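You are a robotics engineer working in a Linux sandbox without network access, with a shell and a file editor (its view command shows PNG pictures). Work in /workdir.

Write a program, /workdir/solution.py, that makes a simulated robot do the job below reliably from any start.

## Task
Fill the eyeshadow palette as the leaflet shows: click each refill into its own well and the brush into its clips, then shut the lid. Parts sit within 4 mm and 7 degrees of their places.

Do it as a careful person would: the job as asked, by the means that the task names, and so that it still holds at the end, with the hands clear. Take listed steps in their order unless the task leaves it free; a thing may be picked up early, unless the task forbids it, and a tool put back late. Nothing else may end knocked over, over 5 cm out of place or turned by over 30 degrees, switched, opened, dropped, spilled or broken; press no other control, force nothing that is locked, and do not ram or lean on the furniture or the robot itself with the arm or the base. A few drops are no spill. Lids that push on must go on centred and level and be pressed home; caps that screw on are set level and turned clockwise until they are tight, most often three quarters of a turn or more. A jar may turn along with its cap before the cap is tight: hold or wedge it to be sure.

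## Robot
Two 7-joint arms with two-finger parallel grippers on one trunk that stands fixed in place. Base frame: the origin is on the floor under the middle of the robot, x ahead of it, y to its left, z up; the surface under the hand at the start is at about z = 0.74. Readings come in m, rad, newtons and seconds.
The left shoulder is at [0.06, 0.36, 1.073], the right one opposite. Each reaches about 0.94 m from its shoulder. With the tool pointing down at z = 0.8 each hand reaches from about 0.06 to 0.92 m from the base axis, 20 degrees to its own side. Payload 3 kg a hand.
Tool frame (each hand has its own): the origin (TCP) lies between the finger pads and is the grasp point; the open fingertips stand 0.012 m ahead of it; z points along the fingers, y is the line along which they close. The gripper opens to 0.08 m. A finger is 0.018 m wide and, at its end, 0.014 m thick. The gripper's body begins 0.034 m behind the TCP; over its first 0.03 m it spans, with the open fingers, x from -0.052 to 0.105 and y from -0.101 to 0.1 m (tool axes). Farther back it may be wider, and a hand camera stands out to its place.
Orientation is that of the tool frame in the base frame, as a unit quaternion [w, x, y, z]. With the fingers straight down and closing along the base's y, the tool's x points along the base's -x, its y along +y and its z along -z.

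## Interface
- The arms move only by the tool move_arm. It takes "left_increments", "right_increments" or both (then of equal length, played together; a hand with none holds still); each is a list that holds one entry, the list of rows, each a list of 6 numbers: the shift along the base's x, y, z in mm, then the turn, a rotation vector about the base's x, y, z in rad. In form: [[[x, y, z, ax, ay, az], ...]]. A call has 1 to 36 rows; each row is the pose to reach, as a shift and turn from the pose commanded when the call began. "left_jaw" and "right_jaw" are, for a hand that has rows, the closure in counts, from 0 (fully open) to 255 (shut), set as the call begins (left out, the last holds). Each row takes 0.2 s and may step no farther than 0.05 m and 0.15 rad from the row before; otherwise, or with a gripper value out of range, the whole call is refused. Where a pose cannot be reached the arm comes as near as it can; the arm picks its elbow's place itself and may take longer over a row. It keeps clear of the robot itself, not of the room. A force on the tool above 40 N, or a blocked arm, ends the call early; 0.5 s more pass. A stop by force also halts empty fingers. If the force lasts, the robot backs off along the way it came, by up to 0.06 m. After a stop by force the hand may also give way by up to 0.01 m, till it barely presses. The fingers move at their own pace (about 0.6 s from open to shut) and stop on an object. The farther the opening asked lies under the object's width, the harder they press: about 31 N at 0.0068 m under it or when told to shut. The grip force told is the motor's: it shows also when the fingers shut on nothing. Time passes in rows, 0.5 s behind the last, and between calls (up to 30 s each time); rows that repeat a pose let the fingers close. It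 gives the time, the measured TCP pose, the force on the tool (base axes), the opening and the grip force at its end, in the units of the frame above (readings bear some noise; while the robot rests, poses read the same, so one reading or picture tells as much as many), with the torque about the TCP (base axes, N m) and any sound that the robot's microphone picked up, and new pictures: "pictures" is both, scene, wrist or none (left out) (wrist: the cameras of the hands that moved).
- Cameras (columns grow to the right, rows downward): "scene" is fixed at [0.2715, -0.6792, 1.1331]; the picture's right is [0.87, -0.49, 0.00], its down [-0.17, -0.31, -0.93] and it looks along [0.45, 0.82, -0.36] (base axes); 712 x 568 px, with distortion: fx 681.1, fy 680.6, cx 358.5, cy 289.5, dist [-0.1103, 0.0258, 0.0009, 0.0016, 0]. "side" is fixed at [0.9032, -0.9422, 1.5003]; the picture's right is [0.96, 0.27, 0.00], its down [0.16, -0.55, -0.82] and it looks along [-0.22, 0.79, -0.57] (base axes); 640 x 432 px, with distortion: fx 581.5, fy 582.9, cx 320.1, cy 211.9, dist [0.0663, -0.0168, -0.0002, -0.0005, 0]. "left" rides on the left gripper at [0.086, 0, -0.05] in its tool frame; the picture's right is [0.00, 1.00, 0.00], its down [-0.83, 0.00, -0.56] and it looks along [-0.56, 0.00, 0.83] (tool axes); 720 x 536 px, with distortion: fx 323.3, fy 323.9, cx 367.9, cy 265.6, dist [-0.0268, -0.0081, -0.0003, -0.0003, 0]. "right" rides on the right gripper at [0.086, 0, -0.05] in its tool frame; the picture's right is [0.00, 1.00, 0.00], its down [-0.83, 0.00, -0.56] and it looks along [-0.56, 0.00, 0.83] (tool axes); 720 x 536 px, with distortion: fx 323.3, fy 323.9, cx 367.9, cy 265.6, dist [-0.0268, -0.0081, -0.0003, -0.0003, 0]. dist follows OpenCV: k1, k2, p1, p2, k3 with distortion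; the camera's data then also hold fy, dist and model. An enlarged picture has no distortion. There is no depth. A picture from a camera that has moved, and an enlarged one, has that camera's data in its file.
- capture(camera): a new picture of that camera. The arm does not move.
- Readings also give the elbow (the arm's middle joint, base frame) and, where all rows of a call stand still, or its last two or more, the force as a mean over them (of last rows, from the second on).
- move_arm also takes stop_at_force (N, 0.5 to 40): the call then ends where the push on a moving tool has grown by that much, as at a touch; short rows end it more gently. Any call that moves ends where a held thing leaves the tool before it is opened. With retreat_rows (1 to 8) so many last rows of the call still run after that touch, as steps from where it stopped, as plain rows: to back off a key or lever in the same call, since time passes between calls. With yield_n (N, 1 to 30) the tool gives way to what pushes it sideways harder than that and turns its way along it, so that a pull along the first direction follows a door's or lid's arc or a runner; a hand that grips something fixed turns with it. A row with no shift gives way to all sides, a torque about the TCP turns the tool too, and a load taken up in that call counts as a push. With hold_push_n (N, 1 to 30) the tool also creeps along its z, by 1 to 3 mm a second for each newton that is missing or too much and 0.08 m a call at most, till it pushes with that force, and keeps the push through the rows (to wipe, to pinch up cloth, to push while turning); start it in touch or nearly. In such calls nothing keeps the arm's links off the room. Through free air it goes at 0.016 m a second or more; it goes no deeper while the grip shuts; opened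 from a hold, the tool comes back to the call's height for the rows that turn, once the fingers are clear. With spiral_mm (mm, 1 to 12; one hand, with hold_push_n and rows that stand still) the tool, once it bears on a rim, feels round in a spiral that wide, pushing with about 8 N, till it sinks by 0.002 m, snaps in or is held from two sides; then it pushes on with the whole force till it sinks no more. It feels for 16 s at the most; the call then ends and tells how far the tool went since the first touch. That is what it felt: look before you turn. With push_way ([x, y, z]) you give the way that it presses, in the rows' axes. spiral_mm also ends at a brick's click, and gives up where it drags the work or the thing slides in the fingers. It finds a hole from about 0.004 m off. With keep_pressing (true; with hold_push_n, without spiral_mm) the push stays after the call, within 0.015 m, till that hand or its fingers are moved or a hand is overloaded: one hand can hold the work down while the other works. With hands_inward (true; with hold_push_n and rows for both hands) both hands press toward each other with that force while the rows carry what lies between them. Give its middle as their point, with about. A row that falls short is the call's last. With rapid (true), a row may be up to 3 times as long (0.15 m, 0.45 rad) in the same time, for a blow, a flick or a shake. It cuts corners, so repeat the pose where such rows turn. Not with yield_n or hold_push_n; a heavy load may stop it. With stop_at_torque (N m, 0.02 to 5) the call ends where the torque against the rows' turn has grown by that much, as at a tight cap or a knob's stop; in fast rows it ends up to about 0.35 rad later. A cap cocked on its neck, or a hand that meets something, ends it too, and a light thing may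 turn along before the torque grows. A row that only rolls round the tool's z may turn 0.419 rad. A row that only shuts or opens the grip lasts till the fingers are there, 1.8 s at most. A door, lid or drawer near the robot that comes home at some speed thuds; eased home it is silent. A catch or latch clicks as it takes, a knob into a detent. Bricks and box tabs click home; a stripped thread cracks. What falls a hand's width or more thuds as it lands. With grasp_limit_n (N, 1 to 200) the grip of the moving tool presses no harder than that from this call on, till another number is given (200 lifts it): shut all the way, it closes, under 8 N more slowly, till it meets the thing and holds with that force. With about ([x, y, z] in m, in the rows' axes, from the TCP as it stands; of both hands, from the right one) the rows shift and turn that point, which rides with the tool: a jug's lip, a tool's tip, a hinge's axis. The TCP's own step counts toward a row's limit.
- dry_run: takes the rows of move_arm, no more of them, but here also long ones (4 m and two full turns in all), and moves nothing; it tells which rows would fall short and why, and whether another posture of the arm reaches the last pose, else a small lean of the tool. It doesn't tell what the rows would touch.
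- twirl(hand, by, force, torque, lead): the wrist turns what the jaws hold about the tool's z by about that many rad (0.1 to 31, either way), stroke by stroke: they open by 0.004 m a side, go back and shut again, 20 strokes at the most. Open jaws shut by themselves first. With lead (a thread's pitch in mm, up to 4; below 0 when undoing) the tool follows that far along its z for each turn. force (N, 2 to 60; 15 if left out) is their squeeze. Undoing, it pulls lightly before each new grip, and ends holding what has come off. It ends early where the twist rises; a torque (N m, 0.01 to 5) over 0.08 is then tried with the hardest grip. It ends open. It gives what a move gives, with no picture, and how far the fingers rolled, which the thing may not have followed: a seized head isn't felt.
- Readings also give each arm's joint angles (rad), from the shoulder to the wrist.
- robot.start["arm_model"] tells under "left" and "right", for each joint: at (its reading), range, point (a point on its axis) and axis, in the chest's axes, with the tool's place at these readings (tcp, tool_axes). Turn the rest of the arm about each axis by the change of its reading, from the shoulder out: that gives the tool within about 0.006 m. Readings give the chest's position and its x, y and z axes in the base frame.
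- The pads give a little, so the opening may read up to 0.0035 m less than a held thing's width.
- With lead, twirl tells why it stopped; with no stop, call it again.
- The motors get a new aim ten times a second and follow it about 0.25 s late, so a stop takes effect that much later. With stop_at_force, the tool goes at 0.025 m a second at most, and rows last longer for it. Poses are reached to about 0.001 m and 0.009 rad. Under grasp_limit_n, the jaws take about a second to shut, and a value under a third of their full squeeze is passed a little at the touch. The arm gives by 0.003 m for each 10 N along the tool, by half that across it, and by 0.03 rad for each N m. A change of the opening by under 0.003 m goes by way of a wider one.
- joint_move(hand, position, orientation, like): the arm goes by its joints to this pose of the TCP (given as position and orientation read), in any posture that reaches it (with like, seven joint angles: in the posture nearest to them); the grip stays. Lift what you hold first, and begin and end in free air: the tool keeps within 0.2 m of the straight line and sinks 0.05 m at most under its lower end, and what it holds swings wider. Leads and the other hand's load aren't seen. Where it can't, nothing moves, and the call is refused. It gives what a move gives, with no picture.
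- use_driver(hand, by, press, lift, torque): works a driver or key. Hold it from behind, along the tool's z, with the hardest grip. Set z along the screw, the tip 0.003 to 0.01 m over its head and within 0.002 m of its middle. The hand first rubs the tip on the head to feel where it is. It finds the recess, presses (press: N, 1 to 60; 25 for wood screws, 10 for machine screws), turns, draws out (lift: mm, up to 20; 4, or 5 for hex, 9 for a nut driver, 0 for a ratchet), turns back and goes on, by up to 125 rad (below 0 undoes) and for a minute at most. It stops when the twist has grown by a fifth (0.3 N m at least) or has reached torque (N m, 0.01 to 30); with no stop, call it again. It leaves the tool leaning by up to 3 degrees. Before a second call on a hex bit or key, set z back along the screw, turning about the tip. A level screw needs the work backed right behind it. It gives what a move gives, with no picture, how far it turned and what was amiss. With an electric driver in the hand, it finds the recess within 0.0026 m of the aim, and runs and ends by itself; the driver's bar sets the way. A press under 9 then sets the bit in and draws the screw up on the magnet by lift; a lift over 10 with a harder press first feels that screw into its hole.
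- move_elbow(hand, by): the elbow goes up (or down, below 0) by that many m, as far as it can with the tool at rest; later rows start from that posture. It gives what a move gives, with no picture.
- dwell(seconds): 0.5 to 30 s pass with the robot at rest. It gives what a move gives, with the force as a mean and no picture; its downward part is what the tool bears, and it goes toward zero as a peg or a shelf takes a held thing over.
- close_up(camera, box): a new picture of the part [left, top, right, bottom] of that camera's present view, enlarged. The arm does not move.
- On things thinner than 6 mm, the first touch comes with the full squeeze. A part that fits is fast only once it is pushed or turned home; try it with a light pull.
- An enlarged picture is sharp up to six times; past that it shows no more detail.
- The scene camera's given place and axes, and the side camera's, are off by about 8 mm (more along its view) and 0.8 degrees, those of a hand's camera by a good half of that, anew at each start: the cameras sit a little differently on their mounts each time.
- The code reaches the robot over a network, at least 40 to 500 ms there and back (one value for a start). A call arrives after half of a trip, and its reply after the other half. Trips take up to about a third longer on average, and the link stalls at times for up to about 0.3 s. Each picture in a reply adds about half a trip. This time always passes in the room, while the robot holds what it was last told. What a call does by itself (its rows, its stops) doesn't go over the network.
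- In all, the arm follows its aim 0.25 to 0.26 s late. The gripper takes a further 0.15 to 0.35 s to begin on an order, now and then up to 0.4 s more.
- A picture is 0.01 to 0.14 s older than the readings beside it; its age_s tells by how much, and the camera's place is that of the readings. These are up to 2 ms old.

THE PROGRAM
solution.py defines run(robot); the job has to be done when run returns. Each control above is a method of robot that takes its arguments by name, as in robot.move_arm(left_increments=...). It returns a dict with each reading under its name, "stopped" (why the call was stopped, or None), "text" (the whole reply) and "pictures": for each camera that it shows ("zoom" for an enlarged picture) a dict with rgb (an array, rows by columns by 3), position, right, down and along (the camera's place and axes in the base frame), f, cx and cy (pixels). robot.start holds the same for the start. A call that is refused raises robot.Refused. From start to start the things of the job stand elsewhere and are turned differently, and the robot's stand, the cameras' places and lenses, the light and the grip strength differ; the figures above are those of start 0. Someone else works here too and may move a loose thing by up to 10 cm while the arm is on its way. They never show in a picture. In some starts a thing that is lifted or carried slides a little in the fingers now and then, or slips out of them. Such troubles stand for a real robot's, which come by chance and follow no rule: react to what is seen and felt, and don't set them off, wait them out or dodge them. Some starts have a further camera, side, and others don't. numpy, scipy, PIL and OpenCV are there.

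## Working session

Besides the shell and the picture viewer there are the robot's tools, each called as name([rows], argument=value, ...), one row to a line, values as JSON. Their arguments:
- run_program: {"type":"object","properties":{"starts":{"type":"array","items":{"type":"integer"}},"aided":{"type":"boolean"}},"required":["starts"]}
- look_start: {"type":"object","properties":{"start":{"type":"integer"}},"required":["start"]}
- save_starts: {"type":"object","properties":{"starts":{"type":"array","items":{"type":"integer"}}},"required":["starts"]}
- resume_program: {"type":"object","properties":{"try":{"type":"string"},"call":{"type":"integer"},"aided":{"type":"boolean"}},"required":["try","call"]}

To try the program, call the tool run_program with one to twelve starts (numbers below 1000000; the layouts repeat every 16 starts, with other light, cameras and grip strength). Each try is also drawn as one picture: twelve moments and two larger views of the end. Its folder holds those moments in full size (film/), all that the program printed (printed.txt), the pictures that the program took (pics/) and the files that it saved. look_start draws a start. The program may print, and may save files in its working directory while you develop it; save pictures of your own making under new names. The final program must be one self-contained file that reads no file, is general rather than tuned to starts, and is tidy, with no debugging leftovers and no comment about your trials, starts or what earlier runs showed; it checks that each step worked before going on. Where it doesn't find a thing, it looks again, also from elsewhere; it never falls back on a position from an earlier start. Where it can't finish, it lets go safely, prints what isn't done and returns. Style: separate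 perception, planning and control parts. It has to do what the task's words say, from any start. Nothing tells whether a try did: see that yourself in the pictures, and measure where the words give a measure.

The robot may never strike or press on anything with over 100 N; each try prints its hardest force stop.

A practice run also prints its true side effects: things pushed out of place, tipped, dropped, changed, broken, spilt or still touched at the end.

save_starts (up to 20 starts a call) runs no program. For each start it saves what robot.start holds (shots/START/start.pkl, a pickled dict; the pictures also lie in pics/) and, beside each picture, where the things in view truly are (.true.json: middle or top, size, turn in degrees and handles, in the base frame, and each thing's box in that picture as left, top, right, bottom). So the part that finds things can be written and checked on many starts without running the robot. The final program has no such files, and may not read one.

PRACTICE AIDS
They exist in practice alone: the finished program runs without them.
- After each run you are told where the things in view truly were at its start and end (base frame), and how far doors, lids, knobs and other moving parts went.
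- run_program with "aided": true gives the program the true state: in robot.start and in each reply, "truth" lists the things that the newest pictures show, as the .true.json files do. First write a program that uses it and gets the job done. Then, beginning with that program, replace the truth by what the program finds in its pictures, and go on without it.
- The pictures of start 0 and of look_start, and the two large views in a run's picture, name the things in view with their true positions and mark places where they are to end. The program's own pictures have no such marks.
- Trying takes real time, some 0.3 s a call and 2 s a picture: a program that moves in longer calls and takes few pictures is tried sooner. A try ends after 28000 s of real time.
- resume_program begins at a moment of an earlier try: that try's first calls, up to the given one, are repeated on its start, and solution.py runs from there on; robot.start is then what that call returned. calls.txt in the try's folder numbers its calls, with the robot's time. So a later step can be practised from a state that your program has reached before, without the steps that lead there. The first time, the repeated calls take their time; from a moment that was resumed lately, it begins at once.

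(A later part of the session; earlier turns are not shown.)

```bash
cd /workdir; sed -n 400,720p src/1_perception.py; sed -n 296,418p src/2_planning.py
```

```text
            yield from (pose for pose in poses_from_face(view, corners, face @ shift(z=REFILL_HALF[2]), (half, half))
                        if distance_between(pose, near) < 0.08)


def face_tint(view, pose):
    """The tint of a refill's top or underside, whichever a view shows."""
    face = pose @ shift(z=REFILL_HALF[2] * np.sign(apply(inverse(pose), origin(view.pose))[2]))
    return np.median(sample(view.tints, view.project(grid_on(face, (0.01, 0.01)))), (0, 1))


def fit_refill_from(view, guess, screens, spread=(8, 8, 8, 15, 15, 10)):
    """Fits a refill to its ring, or to its outline too where some of the ring is out of sight.
    Gives the share of both that is found, and the pose."""
    own = face_tint(view, guess)

    def ring_and_outline(pose):
        eye = apply(inverse(pose), origin(view.pose))
        both = ring_edges(eye, own), outline_edges(eye, border_of(own), 0.35)
        return [shown_edges(edges, view, pose, screens) for edges in both]

    def edges_at(_, pose):
        ring, outline = ring_and_outline(pose)
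        return [ring] if len(ring.points) == 4 * RING_MARKS else [ring, outline]

    pose, _ = fit_pose([view], guess, edges_at, spread, [2.5, 1.5, 0.8, 0.5], 0.22 * MM)
    counts = [(count_found(view, pose, edges), len(edges.points)) for edges in ring_and_outline(pose)]
    found, shown = np.array([1, 0.6]) @ counts
    in_picture = view.covers(apply(pose, CORNERS * REFILL_HALF)).sum() > 5
    return in_picture * found / max(shown, 8), pose


def track_refill(view, known, screens):
    """The pose of a refill that has hardly moved, whatever glare does to its colour; None if it isn't there."""
    share, pose = fit_refill_from(view, known, screens, (3, 3, 3, 2, 2, 2))
    return pose if share > 0.7 and distance_between(pose, known) < 6 * MM else None


def fit_refill(view, name, near, screens=()):
    """The pose of a refill that lies near a pose, however it is turned; None if it isn't seen.  Less
    evidence will do where it was expected.  An outline without a ring counts only if no ring is seen."""
    def best_fit(ring_shown):
        best = 0.0, None
        for guess in refill_guesses(view, name, near, ring_shown):
            if tint_distance(face_tint(view, guess), name) > 4:
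                continue
            share, pose = fit_refill_from(view, guess, screens)
            expected = distance_between(pose, near) < 3 * MM and angle_between(pose[:3, 2], near[:3, 2]) < 4 * DEG
            if ring_shown == faces(view, pose) and share + 0.1 * expected > best[0]:
                best = share + 0.1 * expected, pose
            if best[0] > 0.95:
                break
        return best

    merit, pose = best_fit(True)
    if merit > 0.6:
        return pose if merit > 0.76 else None
    merit, pose = best_fit(False)
    return pose if merit > 0.88 else None


def plain_outline(view, pose):
    return [outline_edges(apply(inverse(pose), origin(view.pose)), any_step)]


def standing_guess(view, name, near, table):
    """How well, at best, a refill that stands on its side near a pose explains the edges and the colour
    in a view; and that pose."""
    per_mm = view.pixels_per_metre(origin(near)) * MM
    tints = cv2.GaussianBlur(view.tints, (0, 0), 0.25 * per_mm)
    steps = roughness_of(tints, np.ones((int(0.6 * per_mm) | 1,) * 2, np.uint8))
    image = np.dstack([steps / (steps + 0.08), tint_distance(tints, name) < 4]).astype(np.float32)
    image = cv2.GaussianBlur(image, (0, 0), 0.7 * per_mm)
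    nudges = np.array(list(itertools.product(np.arange(-24, 25, 1.5), np.arange(-24, 25, 1.5), [0])))[:, None] * MM
    best = 0.0, near
    for yaw, floor in itertools.product(np.arange(0, 180, 6) * DEG, (0, BOARD_HEIGHT, CASE_HEIGHT)):
        stand = level(*origin(near)[:2], table + floor + REFILL_HALF[0], yaw)
        pose = stand @ turn(y=np.pi / 2)
        outline = apply(pose, plain_outline(view, pose)[0].points)
        top = grid_on(stand @ shift(z=REFILL_HALF[0]), (5 * MM, 13 * MM), 3).reshape(-1, 3)
        edges, colour = (sample(image, view.project(points + nudges)) for points in (outline, top))
        scores = np.sqrt(edges[..., 0]).mean(1) + 0.3 * (colour[..., 1].mean(1) - 1)
        if scores.max() > best[0]:
            best = scores.max(), shift(*nudges[scores.argmax(), 0]) @ pose
    return best


def fit_standing_refill(view, name, near, table, screens):
    """The pose of a refill that stands on its side; None if none is seen, or not which way its ring faces."""
    score, guess = standing_guess(view, name, near, table)
    pose, agreeing = fit_pose([view], guess, plain_outline, [3, 3, 3, 4, 0.5, 0.5], [2.5, 2, 2], 0.5 * MM)
    facing = unit(origin(view.pose) - origin(pose)) @ pose[:3, 2]
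    if score < 0.56 or agreeing < 0.78 or abs(facing) < 0.35:
        return None
    toward, away = (pose @ turn(x=np.pi * (side * facing < 0)) for side in (1, -1))
    share, _ = fit_refill_from(view, toward, screens, (4, 4, 4, 5, 1, 1))
    return toward if share > 0.66 else away if share < 0.52 else None


# ---- the case ------------------------------------------------------------------------

def seated_ring(view, case, name):
    """The ring of a refill in its well; it isn't found there on a refill of another colour."""
    seat = seat_of(name)
    seen = face_tint(view, case @ seat)
    own = seen if tint_distance(seen, name) < 4 else np.array(TINTS[name], np.float32)
    return placed_edges(seat, ring_edges(apply(inverse(case @ seat), origin(view.pose)), own))


def case_edges(view, case, filled, screens=()):
    """The rings of the seated refills, the rims of the empty wells and the outline of the case's top,
    as far as they show."""
    rings = [shown_edges(seated_ring(view, case, name), view, case, screens) for name in WELLS if name in filled]
    screens = [*screens, *grown(case_boxes(case)[1:], MM)]
    screens += [Box(case @ seat_of(name), part_box(name).half + 2 * MM) for name in filled]
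    rims = [rectangle_edges(shift(*seat_of(name)[:2, 3]), [WELL_HALF] * 2, step_in(brightness, -1), 7)
            for name in WELLS if name not in filled]
    outline = rectangle_edges(np.eye(4), CASE_HALF, step_in(whiteness, 1), 12)
    return rings + [shown_edges(edges, view, case, screens) for edges in (*rims, outline)]


def fit_case(view, guess, filled, screens=(), rough=False):
    """The pose of the case near a guess, and the share of its edges that agree."""
    def edges_at(_, pose):
        return case_edges(view, pose, filled, screens)

    if rough:
        return fit_pose([view], guess, edges_at, [10, 10, 5, 0.01, 0.01, 6], [14, 9, 5, 3, 1.5], 0.6 * MM)
    return fit_pose([view], guess, edges_at, [3, 3, 1, 0.1, 0.1, 2], [4, 2, 1, 0.7])


def search_case(view, guess, filled):
    """The best rough fit from a guess and from around it, since a case that is off along one of its
    axes still has half of its edges in place."""
    best = guess, 0.0
    for x, y in np.array([(0, 0), (13, 0), (-13, 0), (0, 13), (0, -13)]) * MM:
        if best[1] < 0.8:
            best = max(best, fit_case(view, guess @ shift(x, y), filled, rough=True), key=lambda fit: fit[1])
    return best


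def case_has_moved(view, case, filled, screens):
    """Whether a view shows the place of the case well enough, and not the case.  From afar, fewer of its
    edges are found the fuller it is."""
    shown = sum(len(edges.points) for edges in case_edges(view, case, filled, screens))
    return shown > 40 and fit_case(view, case, filled, screens)[1] < 0.5 - 0.04 * len(filled)


def orient_case(view, spot, filled):
    """The best fit of the case over its quarter turns about a spot."""
    fits = [search_case(view, spot @ turn(z=k * np.pi / 2), filled) for k in range(4)]
    return max(fits, key=lambda fit: fit[1])


def calibrate(views, guess):
    """Fits the case and a camera's mount to its views of the empty case from several sides, and
    takes the camera's white from them.  Gives the case's pose and the share of edges that agree."""
    camera = views[0].camera

    def in_camera(x, view):
        return inverse(view.pose @ twist(x[4:])) @ guess @ level(*x[:4])

    x, agreeing = fit_edges(views, in_camera,
                            lambda x, view: case_edges(view, view.pose @ in_camera(x, view), ())[:-1],
                            [0.01, 0.01, 0.004, 0.05] + [0.008] * 3 + [0.015] * 3,
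                            np.array([14, 9, 5, 3, 1.5, 1, 0.7]) * MM)
    case = guess @ level(*x[:4])
    if agreeing > 0.6:
        camera.mount = camera.mount @ twist(x[4:])
        bar = grid_on(case @ shift(9 * MM), (4 * MM, 60 * MM))
        tints = np.array([view.tints_at(bar) for view in views]).reshape(-1, 3)
        camera.white = camera.white + np.nanmedian(tints, 0)
    return case, agreeing


# ---- the brush -----------------------------------------------------------------------

def unlike_handle(tints):
    """Low on the black handle; a shadow on wood is as dark, but warmer."""
    return brightness(tints) + 2 * np.clip(warmth(tints), 0, 0.5)


def brush_facing(view, brush):
    """The direction, across the brush and in its frame, in which it faces a view."""
    return unit(apply(inverse(brush), origin(view.pose)) * [0, 1, 1])


def brush_edges(view, brush):
    """The rims of the two ferrules, and the handle's sides unless they face its own shadow."""
    axis, facing = np.array([1.0, 0, 0]), brush_facing(view, brush)
    sideways = np.cross(axis, facing)
    places = np.linspace(-0.9, 0.9, 16)[:, None] * HANDLE_HALF * axis
    sides = [Edges(places + outward * BRUSH_RADIUS, np.tile(axis, (16, 1)), np.tile(outward, (16, 1)),
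                   step_in(unlike_handle, -1))
             for outward in (sideways, -sideways) if brush[2, :3] @ outward > -0.25]
    angles = np.tile(np.linspace(-0.7, 0.7, 7), 2)[:, None]
    radial = np.cos(angles) * facing + np.sin(angles) * sideways
    ends = np.repeat([axis, -axis], 7, 0)
    rims = Edges(ends * HANDLE_HALF + radial * BRUSH_RADIUS, np.cross(axis, radial), ends,
                 step_in(lambda tints: 2 * tints[..., 0] + 0.3 * tints[..., 2], -1))
    return [shown_edges(edges, view, brush) for edges in (*sides, rims)]


def brush_probes(view, brush):
    """Rows of points in the brush's frame: on the handle, beside it, on its ends and on the ferrules."""
    facing = brush_facing(view, brush)
    sideways = np.cross([1, 0, 0], facing)
    handle, end, ferrule = np.linspace(-27, 27, 9), np.linspace(23, 30.5, 9), np.linspace(33, 40, 9)
    rows = [(handle, 3 * sideways), (handle, -3 * sideways), (handle, 8 * sideways), (handle, -8 * sideways),
            (end, 5 * facing), (-end, 5 * facing), (ferrule, 5 * facing), (-ferrule, 5 * facing)]
    return np.array([np.outer(places, [1, 0, 0]) + offset for places, offset in rows]) * MM


def copper_contrast(redness):
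    """How much redder than the handle's end the duller ferrule is, from the redness along brush_probes."""
    return (redness[..., 6:] - redness[..., 4:6]).min(-1)


def brush_guesses(view, near):
    """A pose, and then the few different ones near it at which a view best shows a black bar between copper ends."""
    yield near
    nudges = np.array(list(itertools.product(np.arange(-24, 25, 2), np.arange(-18, 19, 1.5), [0]))) * MM
    image = cv2.GaussianBlur(np.dstack([unlike_handle(view.tints), view.tints[..., 0]]), (0, 0),
                             0.7 * MM * view.pixels_per_metre(origin(near)))
    scored = []
    for yaw, slope in itertools.product(np.arange(-16, 17, 2) * DEG, np.array([0, -9, 9]) * DEG):
        pose = near @ turn(z=yaw) @ turn(y=slope)
        points = brush_probes(view, pose).reshape(-1, 3) + nudges[:, None]
        light, red = sample(image, view.project(apply(pose, points))).reshape(-1, 8, 9, 2).transpose(3, 0, 1, 2)
        contrast = np.percentile(light[:, 2:4].min(1) - light[:, :2].max(1), 35, axis=1)
        scores = contrast + 6 * np.minimum(copper_contrast(red.mean(2)), 0.25) - abs(slope)
        scored += [(scores[k], pose @ shift(*nudges[k])) for k in np.argsort(-scores)[:30]]
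    for _ in range(4):
        _, guess = max(scored, key=lambda entry: entry[0])
        yield guess
        scored = [(score - 10 * (distance_between(pose, guess) < 6 * MM and abs(pose[2, 0] - guess[2, 0]) < 0.05), pose)
                  for score, pose in scored]


def fit_brush(views, near):
    """The pose of the brush near another; None if it isn't seen.  A single view tells little of its
    height, which is then taken to be about that of `near`."""
    spread, reaches, least_copper = (([5, 5, 7, 0.01, 8, 4], [6, 4, 2.5, 1.5, 1], 0.12) if len(views) > 1
                                     else ([4, 3, 1, 0.01, 3, 3], [4, 2.5, 1.5, 1], 0.08))
    best = 0.7, None
    for guess in itertools.chain.from_iterable(brush_guesses(view, near) for view in views):
        pose, agreeing = fit_pose(views, guess, brush_edges, spread, reaches, 0.8 * MM)
        red = np.array([sample(view.tints, view.project(apply(pose, brush_probes(view, pose)))) for view in views])
        if agreeing > best[0] and copper_contrast(red[..., 0].mean(2)).max() > least_copper:
            best = agreeing, pose
        if best[0] > 0.9:
            break
    return best[1]


# ---- the boards, the leaflet and the wall --------------------------------------------

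MAT_HALF = BOARD_HALF - 8 * MM


def find_leaflet(overview):
    """The pose of the middle of the leaflet's foot, with x pointing behind it; None if none is seen."""
    image = overview.map(whiteness)

    def score_at(yaw):
        def mean(x0, y0, half_x, half_y):
            return mean_under(image, lambda x, y: within(x - x0, y - y0, half_x, half_y), yaw, 0.25)
        front = [mean(9, y, 6, 50) - mean(-9, y, 6, 50) for y in (-150, -50, 50, 150)]
        ends = [mean(15, side * 195, 12, 10) - mean(15, side * 230, 12, 10) for side in (-1, 1)]
        return np.mean(front, 0) + np.min(front, 0) + np.min(ends, 0)

    def edges_at(view, pose):
        face = leaflet_face(np.eye(4)) @ shift(z=LEAFLET_SLOPE / 2) @ turn(y=-np.pi / 2)
        edges = rectangle_edges(face, (LEAFLET_SLOPE / 2, LEAFLET_HALF_WIDTH), step_in(whiteness, 1), 24, 0.95)
        return [shown_edges(some_edges(edges, edges.points[:, 2] < 0.13), view, pose)]

    for spot in best_spots(score_at, np.arange(-21, 22, 3) * DEG, overview.table, 1, 0.1, 0.3):
        return fit_pose(overview.views, spot, edges_at, [12, 8, 0.01, 0.01, 0.01, 3], [18, 12, 8, 5, 3], 2 * MM)[0]
    return None


def find_wall(overview):
    """The y at which the table ends against the wall on the left, or else up to which it is seen."""
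    x, y = np.meshgrid(np.arange(0.45, 0.6, 0.004), np.arange(NEAREST_WALL - 0.02, 0.9, 0.002))
    points = np.dstack([x, y, np.full_like(x, overview.table)])
    profile = np.ma.masked_invalid([warmth(view.tints_at(points)) for view in overview.views]).mean((0, 2))
    steps = (profile[:-6] - profile[6:]).filled(0)
    if steps.max() > 0.2:
        return y[steps.argmax() + 3, 0]
    return y[profile.filled(0) > 0.3].max(initial=NEAREST_WALL)


def find_boards(overview):
    """The boxes of the grey boards, and of the cradles that stand on one of them."""
    image = overview.map(lambda tints: likeness(tints, "mat"))

    def mat(x, y, wider=0):
        return within(x, y, *MAT_HALF / MM + wider)

    def score_at(yaw):
        around = mean_under(image, lambda x, y: mat(x, y, 10) & ~mat(x, y), yaw, 0.135)
        return mean_under(image, mat, yaw, 0.135) - around

    def edges_at(view, pose):
        edges = rectangle_edges(np.eye(4), MAT_HALF, step_in(warmth, -1), 14)
        return [shown_edges(edges, view, pose, overview.screens)]

    boxes = []
    for spot in best_spots(score_at, np.arange(0, 180, 4) * DEG, overview.table + BOARD_HEIGHT, 2, 0.14, 0.45):
        board = fit_pose(overview.views, spot, edges_at, [5, 5, 0.01, 0.01, 0.01, 3], [8, 5, 3], 2 * MM)[0]
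        boxes.append(box((-100, 100), (-75, 75), (-9, 0), board))
        for side in (-1, 1):
            cradles = [box((x - 4, x + 4), (side * 27, side * 50), (0, 11), board) for x in (-28, 28)]
            places = [(apply(cradle.pose, np.outer(np.arange(-6, 7, 3) * MM, [0, 1, 0]))[:, :2]
                       - [MAP_X[0], MAP_Y[0]]) / MAP_STEP for cradle in cradles]
            if sample(image, np.array(places)).mean(1).max() < 0.45:
                boxes += cradles
    return boxes
        stances = np.array([viewing_stance(hand, point, *setting) for setting in settings])
        room, spare = slack(hand, stances, 0.08, grown(world.obstacles(), 0.015))
        eyes = eyes_at(stances)
        cost = (strain(room, spare) + 3 * settings[:, 0] + np.abs(settings[:, 2] + 0.1) + 0.4 * (hand != busy)
                + 0.6 * effort(stances, stances_now[hand]))
        around = point + CORNERS * [0.02, 0.02, 0]
        cost += [2 * blocked(eye, around, world.tall_things()).mean() for eye in eyes]
        if other_eye is not None:
            cost += 4 * np.clip(0.7 - angle_between(eyes - point, other_eye - point), 0, 1)
        if cost.min() < best[0]:
            best = cost.min(), hand, stances[cost.argmin()]
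    return best[1:]


# ---- picking and placing -------------------------------------------------------------

UPRIGHT = [(np.eye(4), 0)]
FROM_SIDE = UPRIGHT + [(turn(y=tilt * DEG), 0.4) for tilt in (-10, 10)]
FROM_BACK = [(turn(y=np.pi / 2) @ attitude, cost) for attitude, cost in FROM_SIDE] + [(turn(x=np.pi), 5)]


def grip_at(name, pitch, depth, offset=0, askew=0.0):
    """The grip that reaches so many mm under a refill's top or the brush's axis, so far from its middle."""
    tip = (0 if name == BRUSH else REFILL_HALF[2]) - (depth - 7.5 * abs(np.sin(pitch))) * MM
    return inverse(level(offset * MM, 0, tip, askew) @ turn(y=pitch) @ DOWNWARD @ shift(z=-FINGERTIP))


def grips_for(name):
    """The grips to try on a part, each with a cost: upright, deep and central ones are best."""
    depths, offsets = ((4, 3, 2), (0, -11, 11, -23, 23)) if name == BRUSH else ((9, 7, 5.5, 4.2), (0,))
    return [(grip_at(name, pitch, depth, offset), 1.2 * abs(pitch) + 1.6 / depth + 0.02 * abs(offset))
            for pitch, depth, offset in itertools.product(np.arange(-32, 41, 8) * DEG, depths, offsets)]


def end_grips():
    """Grips that will do to lift the brush out of a corner."""
    return [(grip_at(BRUSH, pitch * DEG, 3, offset, askew * DEG), 1.3 + 0.02 * abs(pitch) + 0.03 * abs(askew))
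            for pitch, offset, askew in itertools.product(range(-24, 25, 8), (-42, 42), (0, -10, 10))]


def corner_grips(name):
    """Grips over an edge of a refill, with which it can lie flat as well as stand on its side."""
    return [(grip_at(name, pitch * DEG, depth, np.sign(pitch) * offset), 1.6 / depth + 0.03 * offset)
            for pitch, depth, offset in itertools.product((-38, -30, 38, 46), (10, 8), (4, 8, 11))]


def from_below(grips):
    """The like grips on a refill that lies on its top."""
    return [(grip @ turn(x=np.pi), cost) for grip, cost in grips]


def in_sight(grip):
    """Whether the hand's camera is high enough over a part in this grip to measure it."""
    return grip[0, 2] > -0.3


def likenesses(name):
    """The turns that leave a part as it is, each with a cost."""
    if name == BRUSH:
        return [(turn(z=flip) @ turn(x=roll * DEG), 0.02 * abs(roll))
                for flip in (0, np.pi) for roll in (0, -8, 8, -16, 16)]
    return [(turn(z=k * np.pi / 2), 0) for k in range(4)]


def options(world, name, hand, poses, grips, openings, near=None, keep_yaw=False):
    """For each grip, the cheapest way for the hand to have the part at one of the poses, as an Option.
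    The poses, the grips and the openings come in pairs with their costs; a yaw like that of the stance
    `near` is preferred, or even kept."""
    ends = [(pose @ like, cost + extra) for pose, cost in poses for like, extra in likenesses(name)]
    tools = np.array([pose for pose, _ in ends]) @ np.array([inverse(grip) for grip, _ in grips])[:, None]
    stances = stances_of(hand, tools)
    base = np.add.outer([cost for _, cost in grips], [cost for _, cost in ends])
    turning = 0 if near is None else np.abs(stances[:, 5] - near[5])
    awkward = 0.5 * length(stances[:, 3:5]) + 0.02 * turning + np.where(keep_yaw & (turning > 0.6), np.inf, 0)
    base = base + awkward.reshape(base.shape)
    costs = np.array([base + extra + approach_strain(hand, stances, opening, world.obstacles(name)).reshape(base.shape)
                      for opening, extra in openings])
    found = []
    for index, (grip, _) in enumerate(grips):
        wide, end = np.unravel_index(costs[:, index].argmin(), costs[:, index].shape)
        found.append(Option(costs[wide, index, end], hand, grip, stances[index * len(ends) + end], openings[wide][0]))
    return found


def width_of(name):
    return 2 * part_box(name).half[1]


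def pick_options(world, name, hand, poses, grips, **yaw):
    openings = [(width_of(name) + 10 * MM, 0), (width_of(name) + 5 * MM, 0.2)]
    return options(world, name, hand, poses, grips, openings, **yaw)


def seat_options(world, name, hand, grips, drops=(0, 1, 2, 3.5), **yaw):
    """Ways to let a part go over its seat: as low as the fingers can come beside its neighbours."""
    lowest = 4.5 * MM if name == BRUSH else WELL_DEPTH + 0.3 * MM
    poses = [(shift(z=lowest + drop * MM) @ world.seat(name), 0.1 * drop) for drop in drops]
    return options(world, name, hand, poses, [(grip, 0) for grip in grips], [(width_of(name) + 5 * MM, 0)], **yaw)


def free_spots(world, name):
    """Places on the bare table where a part can be laid down, and taken up again for its seat."""
    room = part_box(name).half[0] + 0.025
    places = np.array([[shift(x, y, world.table)]
                       for x in np.arange(0.42, 0.72, 0.03) for y in np.arange(-0.36, 0.4, 0.03)])
    tall = world.with_lid(LID_OPEN, *world.lid_angles).tall_things()
    free = np.minimum(gaps(places, np.array([[room, room, 0.05]]), world.low_things(name)).min(2),
                      gaps(places, np.array([[0.1, 0.1, 0.25]]), tall).min(2)) > 0
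    return places[free]


def resting(name, spot, attitude):
    """The pose of a part so turned, with its lowest point just above a spot."""
    return shift(z=np.abs(attitude[2, :3]) @ part_box(name).half + 0.5 * MM) @ spot @ attitude


def rest_options(world, name, hand, grips, attitudes, near):
    """For each grip, a way to lay a part down on the table in one of the attitudes, not far from a stance."""
    def detour(spot):
        farthest = max(length((origin(spot) - shoulder)[:2]) for shoulder in SHOULDERS.values())
        return length(origin(spot) - near[:3]) + distance_between(spot, world.case) + 4 * max(farthest - 0.74, 0)

    spots, yaws = sorted(free_spots(world, name), key=detour), np.arange(0, 360, 30) * DEG
```

run_program(starts=[120,121,122,123,124,125,126,127])

```text
start 120: the program ran to its end; ended at 587 s after 282 calls; force stops 0; side effects: none; picture: runs/039_start120/film.png
truly, at the start (base frame, m): palette case middle [0.68, 0.078, 0.751], turned 99.0 degrees; cream eyeshadow refill middle [0.732, 0.424, 0.756], turned 73.0 degrees; pink eyeshadow refill middle [0.751, -0.191, 0.753], turned -90.0 degrees; purple eyeshadow refill middle [0.565, 0.336, 0.747], turned -77.0 degrees; orange eyeshadow refill middle [0.757, 0.261, 0.756], turned 127.0 degrees; brown eyeshadow refill middle [0.561, 0.155, 0.747], turned -113.0 degrees; teal eyeshadow refill middle [0.61, -0.064, 0.753], turned 83.0 degrees; eyeshadow brush middle [0.591, -0.203, 0.754], turned -14.0 degrees; refill board middle [0.695, 0.327, 0.744], turned -90.0 degrees; brush board middle [0.673, -0.151, 0.75], turned -104.0 degrees; palette lid middle [0.574, 0.06, 0.797], turned to 125.0 degrees (shut 0.0, open 125.0)
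truly, at the end (base frame, m): palette case middle [0.68, 0.078, 0.751], turned 99.0 degrees; cream eyeshadow refill middle [0.655, 0.029, 0.756], turned 10.0 degrees; pink eyeshadow refill middle [0.648, 0.072, 0.756], turned -80.0 degrees; purple eyeshadow refill middle [0.64, 0.116, 0.756], turned -80.0 degrees; orange eyeshadow refill middle [0.702, 0.037, 0.756], turned 99.0 degrees; brown eyeshadow refill middle [0.695, 0.08, 0.756], turned -80.0 degrees; teal eyeshadow refill middle [0.688, 0.124, 0.756], turned -80.0 degrees; eyeshadow brush middle [0.725, 0.085, 0.761], turned -80.0 degrees; refill board middle [0.695, 0.327, 0.744], turned -90.0 degrees; brush board middle [0.672, -0.152, 0.75], turned -104.0 degrees; palette lid middle [0.681, 0.078, 0.767], turned to -0.0 degrees (shut 0.0, open 125.0)
truly, parts that move: palette lid turns from 0 (shut) to 125 (open) degrees: 125 at the start, -0 to 125 on the way, -0 at the end
done: finding the things
done: putting in the purple
done: putting in the pink
done: putting in the cream
done: putting in the teal
done: putting in the brown
done: putting in the orange
done: putting in the brush
done: shutting the lid
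the palette is filled and shut

start 121: the program ran to its end; ended at 559 s after 262 calls; force stops 0; side effects: none; picture: runs/039_start121/film.png
truly, at the start (base frame, m): palette case middle [0.708, 0.015, 0.751], turned -91.0 degrees; cream eyeshadow refill middle [0.594, -0.147, 0.747], turned -134.0 degrees; pink eyeshadow refill middle [0.511, -0.129, 0.747], turned 79.0 degrees; purple eyeshadow refill middle [0.706, 0.333, 0.756], turned 156.0 degrees; orange eyeshadow refill middle [0.759, 0.145, 0.752], turned -48.0 degrees; brown eyeshadow refill middle [0.597, 0.084, 0.747], turned -10.0 degrees; teal eyeshadow refill middle [0.697, -0.167, 0.756], turned 11.0 degrees; eyeshadow brush middle [0.74, -0.294, 0.754], turned 98.0 degrees; brush board middle [0.737, -0.262, 0.75], turned -92.0 degrees; refill board middle [0.704, 0.258, 0.744], turned -112.0 degrees; palette lid middle [0.816, 0.013, 0.797], turned to 125.0 degrees (shut 0.0, open 125.0)
truly, at the end (base frame, m): palette case middle [0.708, 0.015, 0.751], turned -92.0 degrees; cream eyeshadow refill middle [0.743, 0.059, 0.756], turned -92.0 degrees; pink eyeshadow refill middle [0.741, 0.015, 0.756], turned 88.0 degrees; purple eyeshadow refill middle [0.74, -0.029, 0.756], turned 179.0 degrees; orange eyeshadow refill middle [0.695, 0.06, 0.756], turned -92.0 degrees; brown eyeshadow refill middle [0.693, 0.016, 0.756], turned -2.0 degrees; teal eyeshadow refill middle [0.692, -0.028, 0.756], turned -2.0 degrees; eyeshadow brush middle [0.663, 0.017, 0.761], turned 88.0 degrees; brush board middle [0.737, -0.262, 0.75], turned -92.0 degrees; refill board middle [0.704, 0.258, 0.744], turned -112.0 degrees; palette lid middle [0.708, 0.015, 0.767], turned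 to -0.0 degrees (shut 0.0, open 125.0)
truly, parts that move: palette lid turns from 0 (shut) to 125 (open) degrees: 125 at the start, -0 to 125 on the way, -0 at the end
done: finding the things
done: putting in the purple
done: putting in the pink
done: putting in the cream
done: putting in the teal
done: putting in the brown
done: putting in the orange
done: putting in the brush
done: shutting the lid
the palette is filled and shut

start 122: the program ran to its end; ended at 576 s after 281 calls; force stops 0; side effects: none; picture: runs/039_start122/film.png
truly, at the start (base frame, m): palette case middle [0.63, -0.009, 0.751], turned -88.0 degrees; cream eyeshadow refill middle [0.601, 0.294, 0.747], turned -93.0 degrees; pink eyeshadow refill middle [0.575, -0.255, 0.747], turned 125.0 degrees; purple eyeshadow refill middle [0.592, 0.2, 0.752], turned 71.0 degrees; orange eyeshadow refill middle [0.767, 0.294, 0.755], turned -169.0 degrees; brown eyeshadow refill middle [0.704, 0.323, 0.752], turned -41.0 degrees; teal eyeshadow refill middle [0.768, -0.191, 0.747], turned 100.0 degrees; eyeshadow brush middle [0.679, -0.116, 0.745], turned -178.0 degrees; refill board middle [0.685, 0.209, 0.744], turned -104.0 degrees; palette lid middle [0.738, -0.006, 0.797], turned to 125.0 degrees (shut 0.0, open 125.0); brush board middle [0.673, -0.265, 0.75], turned -90.0 degrees; palette leaflet middle [0.902, -0.066, 0.873], turned -89.0 degrees
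truly, at the end (base frame, m): palette case middle [0.631, -0.009, 0.751], turned -89.0 degrees; cream eyeshadow refill middle [0.663, 0.036, 0.756], turned -89.0 degrees; pink eyeshadow refill middle [0.664, -0.008, 0.756], turned 91.0 degrees; purple eyeshadow refill middle [0.664, -0.052, 0.756], turned 91.0 degrees; orange eyeshadow refill middle [0.615, 0.035, 0.756], turned -179.0 degrees; brown eyeshadow refill middle [0.616, -0.009, 0.756], turned 1.0 degrees; teal eyeshadow refill middle [0.616, -0.053, 0.756], turned 91.0 degrees; eyeshadow brush middle [0.586, -0.01, 0.761], turned -89.0 degrees; refill board middle [0.685, 0.209, 0.744], turned -105.0 degrees; palette lid middle [0.63, -0.009, 0.767], turned to -0.0 degrees (shut 0.0, open 125.0); brush board middle [0.673, -0.265, 0.75], turned -90.0 degrees; palette leaflet middle [0.902, -0.066, 0.873], turned -89.0 degrees
truly, parts that move: palette lid turns from 0 (shut) to 125 (open) degrees: 125 at the start, -0 to 125 on the way, -0 at the end
done: finding the things
done: putting in the purple
done: putting in the pink
done: putting in the cream
done: putting in the teal
done: putting in the brown
done: putting in the orange
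done: putting in the brush
done: shutting the lid
the palette is filled and shut

start 123: the program ran to its end; ended at 563 s after 292 calls; force stops 0; side effects: none; picture: runs/039_start123/film.png
truly, at the start (base frame, m): palette case middle [0.547, 0.043, 0.751], turned 168.0 degrees; cream eyeshadow refill middle [0.73, 0.17, 0.747], turned -100.0 degrees; pink eyeshadow refill middle [0.668, 0.093, 0.747], turned -121.0 degrees; purple eyeshadow refill middle [0.715, 0.391, 0.756], turned -166.0 degrees; orange eyeshadow refill middle [0.656, 0.229, 0.756], turned 87.0 degrees; brown eyeshadow refill middle [0.489, 0.231, 0.747], turned -10.0 degrees; teal eyeshadow refill middle [0.606, -0.256, 0.754], turned 129.0 degrees; eyeshadow brush middle [0.74, -0.036, 0.746], turned 161.0 degrees; palette lid middle [0.525, -0.062, 0.797], turned to 125.0 degrees (shut 0.0, open 125.0); brush board middle [0.687, -0.208, 0.75], turned -89.0 degrees; refill board middle [0.688, 0.319, 0.744], turned -86.0 degrees
truly, at the end (base frame, m): palette case middle [0.547, 0.043, 0.751], turned 168.0 degrees; cream eyeshadow refill middle [0.584, 0.002, 0.756], turned -102.0 degrees; pink eyeshadow refill middle [0.541, 0.011, 0.756], turned -101.0 degrees; purple eyeshadow refill middle [0.497, 0.02, 0.756], turned 168.0 degrees; orange eyeshadow refill middle [0.594, 0.049, 0.756], turned 78.0 degrees; brown eyeshadow refill middle [0.551, 0.058, 0.756], turned -12.0 degrees; teal eyeshadow refill middle [0.507, 0.067, 0.756], turned 168.0 degrees; eyeshadow brush middle [0.557, 0.087, 0.761], turned 168.0 degrees; brush board middle [0.687, -0.208, 0.75], turned -89.0 degrees; refill board middle [0.688, 0.319, 0.744], turned -86.0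 degrees; palette lid middle [0.547, 0.043, 0.767], turned to -0.0 degrees (shut 0.0, open 125.0)
truly, parts that move: palette lid turns from 0 (shut) to 125 (open) degrees: 125 at the start, -0 to 125 on the way, -0 at the end
done: finding the things
done: putting in the purple
done: putting in the pink
setback: the cream is no longer where it was
done: putting in the cream
done: putting in the teal
done: putting in the brown
done: putting in the orange
done: putting in the brush
done: shutting the lid
the palette is filled and shut

start 124: the program ran to its end; ended at 599 s after 277 calls; force stops 0; side effects: none; picture: runs/039_start124/film.png
truly, at the start (base frame, m): palette case middle [0.628, 0.199, 0.751], turned -159.0 degrees; cream eyeshadow refill middle [0.697, 0.368, 0.756], turned 124.0 degrees; pink eyeshadow refill middle [0.646, -0.088, 0.756], turned -139.0 degrees; purple eyeshadow refill middle [0.778, 0.488, 0.752], turned -82.0 degrees; orange eyeshadow refill middle [0.563, 0.073, 0.747], turned -75.0 degrees; brown eyeshadow refill middle [0.482, 0.333, 0.747], turned 72.0 degrees; teal eyeshadow refill middle [0.736, -0.096, 0.756], turned 65.0 degrees; eyeshadow brush middle [0.548, -0.148, 0.748], turned 34.0 degrees; brush board middle [0.662, -0.081, 0.75], turned -71.0 degrees; palette lid middle [0.666, 0.099, 0.797], turned to 125.0 degrees (shut 0.0, open 125.0); refill board middle [0.681, 0.423, 0.744], turned -97.0 degrees; palette leaflet middle [0.894, 0.211, 0.873], turned -94.0 degrees
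truly, at the end (base frame, m): palette case middle [0.628, 0.199, 0.751], turned -159.0 degrees; cream eyeshadow refill middle [0.68, 0.184, 0.756], turned 111.0 degrees; pink eyeshadow refill middle [0.639, 0.168, 0.756], turned -159.0 degrees; purple eyeshadow refill middle [0.598, 0.152, 0.756], turned -159.0 degrees; orange eyeshadow refill middle [0.663, 0.229, 0.756], turned 21.0 degrees; brown eyeshadow refill middle [0.622, 0.213, 0.756], turned 111.0 degrees; teal eyeshadow refill middle [0.581, 0.197, 0.756], turned 21.0 degrees; eyeshadow brush middle [0.611, 0.241, 0.761], turned 21.0 degrees; brush board middle [0.662, -0.081, 0.75], turned -71.0 degrees; palette lid middle [0.627, 0.199, 0.767], turned to -0.0 degrees (shut 0.0, open 125.0); refill board middle [0.681, 0.423, 0.744], turned -97.0 degrees; palette leaflet middle [0.894, 0.211, 0.873], turned -94.0 degrees
truly, parts that move: palette lid turns from 0 (shut) to 125 (open) degrees: 125 at the start, -0 to 125 on the way, -0 at the end
done: finding the things
done: putting in the purple
done: putting in the pink
done: putting in the cream
done: putting in the teal
done: putting in the brown
done: putting in the orange
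done: putting in the brush
done: shutting the lid
the palette is filled and shut

start 125: the program ran to its end; ended at 699 s after 354 calls; force stops 0; side effects: none; picture: runs/039_start125/film.png
truly, at the start (base frame, m): palette case middle [0.682, -0.038, 0.751], turned 174.0 degrees; cream eyeshadow refill middle [0.869, 0.097, 0.747], turned -82.0 degrees; pink eyeshadow refill middle [0.773, -0.248, 0.756], turned -170.0 degrees; purple eyeshadow refill middle [0.688, 0.163, 0.756], turned -68.0 degrees; orange eyeshadow refill middle [0.827, 0.324, 0.747], turned 127.0 degrees; brown eyeshadow refill middle [0.858, 0.036, 0.747], turned 52.0 degrees; teal eyeshadow refill middle [0.848, -0.38, 0.756], turned 45.0 degrees; eyeshadow brush middle [0.877, -0.206, 0.748], turned -125.0 degrees; refill board middle [0.721, 0.178, 0.744], turned -90.0 degrees; palette lid middle [0.67, -0.145, 0.797], turned to 125.0 degrees (shut 0.0, open 125.0); brush board middle [0.777, -0.305, 0.75], turned -80.0 degrees
truly, at the end (base frame, m): palette case middle [0.682, -0.038, 0.751], turned 174.0 degrees; cream eyeshadow refill middle [0.722, -0.075, 0.756], turned 174.0 degrees; pink eyeshadow refill middle [0.678, -0.071, 0.756], turned 174.0 degrees; purple eyeshadow refill middle [0.635, -0.066, 0.756], turned -96.0 degrees; orange eyeshadow refill middle [0.727, -0.028, 0.756], turned 84.0 degrees; brown eyeshadow refill middle [0.684, -0.023, 0.756], turned 84.0 degrees; teal eyeshadow refill middle [0.64, -0.018, 0.756], turned -6.0 degrees; eyeshadow brush middle [0.687, 0.007, 0.761], turned 174.0 degrees; refill board middle [0.721, 0.178, 0.744], turned -90.0 degrees; palette lid middle [0.682, -0.038, 0.767], turned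 to -0.0 degrees (shut 0.0, open 125.0); brush board middle [0.777, -0.305, 0.75], turned -80.0 degrees
truly, parts that move: palette lid turns from 0 (shut) to 125 (open) degrees: 125 at the start, -0 to 125 on the way, -0 at the end
done: finding the things
done: putting in the purple
done: putting in the pink
done: putting in the cream
done: putting in the teal
done: putting in the brown
setback: the left arm was stopped: stopped in row 10 (left hand): the held thing left the tool; the commanded pose is now the measured one
setback: the left arm was stopped: stopped in row 24 (left hand): the held thing left the tool; the commanded pose is now the measured one
done: putting in the orange
done: putting in the brush
done: shutting the lid
the palette is filled and shut

start 126: the program ran to its end; ended at 549 s after 288 calls; force stops 0; side effects: none; picture: runs/039_start126/film.png
truly, at the start (base frame, m): palette case middle [0.569, 0.096, 0.751], turned 154.0 degrees; cream eyeshadow refill middle [0.569, 0.408, 0.747], turned 117.0 degrees; pink eyeshadow refill middle [0.845, -0.227, 0.747], turned 80.0 degrees; purple eyeshadow refill middle [0.723, 0.074, 0.747], turned -35.0 degrees; orange eyeshadow refill middle [0.751, 0.156, 0.747], turned 81.0 degrees; brown eyeshadow refill middle [0.786, 0.249, 0.747], turned 8.0 degrees; teal eyeshadow refill middle [0.748, -0.221, 0.747], turned 151.0 degrees; eyeshadow brush middle [0.791, 0.072, 0.745], turned -90.0 degrees; brush board middle [0.611, -0.175, 0.75], turned -83.0 degrees; refill board middle [0.673, 0.305, 0.744], turned -90.0 degrees; palette lid middle [0.521, -0.001, 0.797], turned to 125.0 degrees (shut 0.0, open 125.0)
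truly, at the end (base frame, m): palette case middle [0.569, 0.096, 0.751], turned 154.0 degrees; cream eyeshadow refill middle [0.593, 0.047, 0.756], turned 154.0 degrees; pink eyeshadow refill middle [0.554, 0.066, 0.756], turned -116.0 degrees; purple eyeshadow refill middle [0.514, 0.086, 0.756], turned -26.0 degrees; orange eyeshadow refill middle [0.615, 0.09, 0.756], turned 64.0 degrees; brown eyeshadow refill middle [0.575, 0.109, 0.756], turned -26.0 degrees; teal eyeshadow refill middle [0.536, 0.129, 0.756], turned 154.0 degrees; eyeshadow brush middle [0.588, 0.136, 0.761], turned -27.0 degrees; brush board middle [0.611, -0.175, 0.75], turned -83.0 degrees; palette lid middle [0.569, 0.096, 0.767], turned to -0.0 degrees (shut 0.0, open 125.0); refill board middle [0.673, 0.305, 0.744], turned -90.0 degrees
truly, parts that move: palette lid turns from 0 (shut) to 125 (open) degrees: 125 at the start, -0 to 125 on the way, -0 at the end
done: finding the things
done: putting in the purple
done: putting in the pink
done: putting in the cream
done: putting in the teal
done: putting in the brown
done: putting in the orange
done: putting in the brush
done: shutting the lid
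the palette is filled and shut

start 127: the program ran to its end; ended at 858 s after 366 calls; force stops 0; side effects: none; picture: runs/039_start127/film.png
truly, at the start (base frame, m): palette case middle [0.706, 0.085, 0.751], turned 18.0 degrees; cream eyeshadow refill middle [0.721, 0.389, 0.756], turned -9.0 degrees; pink eyeshadow refill middle [0.763, -0.171, 0.756], turned -51.0 degrees; purple eyeshadow refill middle [0.627, 0.402, 0.756], turned 123.0 degrees; orange eyeshadow refill middle [0.781, 0.242, 0.747], turned 91.0 degrees; brown eyeshadow refill middle [0.456, 0.356, 0.747], turned 2.0 degrees; teal eyeshadow refill middle [0.563, -0.123, 0.747], turned 159.0 degrees; eyeshadow brush middle [0.668, -0.242, 0.754], turned 148.0 degrees; palette lid middle [0.673, 0.187, 0.797], turned to 125.0 degrees (shut 0.0, open 125.0); refill board middle [0.672, 0.304, 0.744], turned -90.0 degrees; brush board middle [0.713, -0.18, 0.75], turned -86.0 degrees
truly, at the end (base frame, m): palette case middle [0.706, 0.084, 0.751], turned 18.0 degrees; cream eyeshadow refill middle [0.654, 0.103, 0.756], turned 18.0 degrees; pink eyeshadow refill middle [0.696, 0.116, 0.756], turned 18.0 degrees; purple eyeshadow refill middle [0.738, 0.129, 0.756], turned 107.0 degrees; orange eyeshadow refill middle [0.668, 0.057, 0.756], turned 108.0 degrees; brown eyeshadow refill middle [0.71, 0.07, 0.756], turned 18.0 degrees; teal eyeshadow refill middle [0.752, 0.084, 0.756], turned -162.0 degrees; eyeshadow brush middle [0.719, 0.042, 0.761], turned 18.0 degrees; refill board middle [0.672, 0.304, 0.744], turned -90.0 degrees; palette lid middle [0.706, 0.084, 0.767], turned to -0.0 degrees (shut 0.0, open 125.0); brush board middle [0.713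, -0.179, 0.75], turned -86.0 degrees
truly, parts that move: palette lid turns from 0 (shut) to 125 (open) degrees: 125 at the start, -0 to 125 on the way, -0 at the end
done: finding the things
done: putting in the purple
setback: the right arm was stopped: stopped in row 14 (right hand): the held thing left the tool; the commanded pose is now the measured one
done: putting in the pink
done: putting in the cream
done: putting in the teal
setback: the left arm was stopped: stopped in row 7 (left hand): the held thing left the tool; the commanded pose is now the measured one
done: putting in the brown
done: putting in the orange
done: putting in the brush
done: shutting the lid
the palette is filled and shut
```

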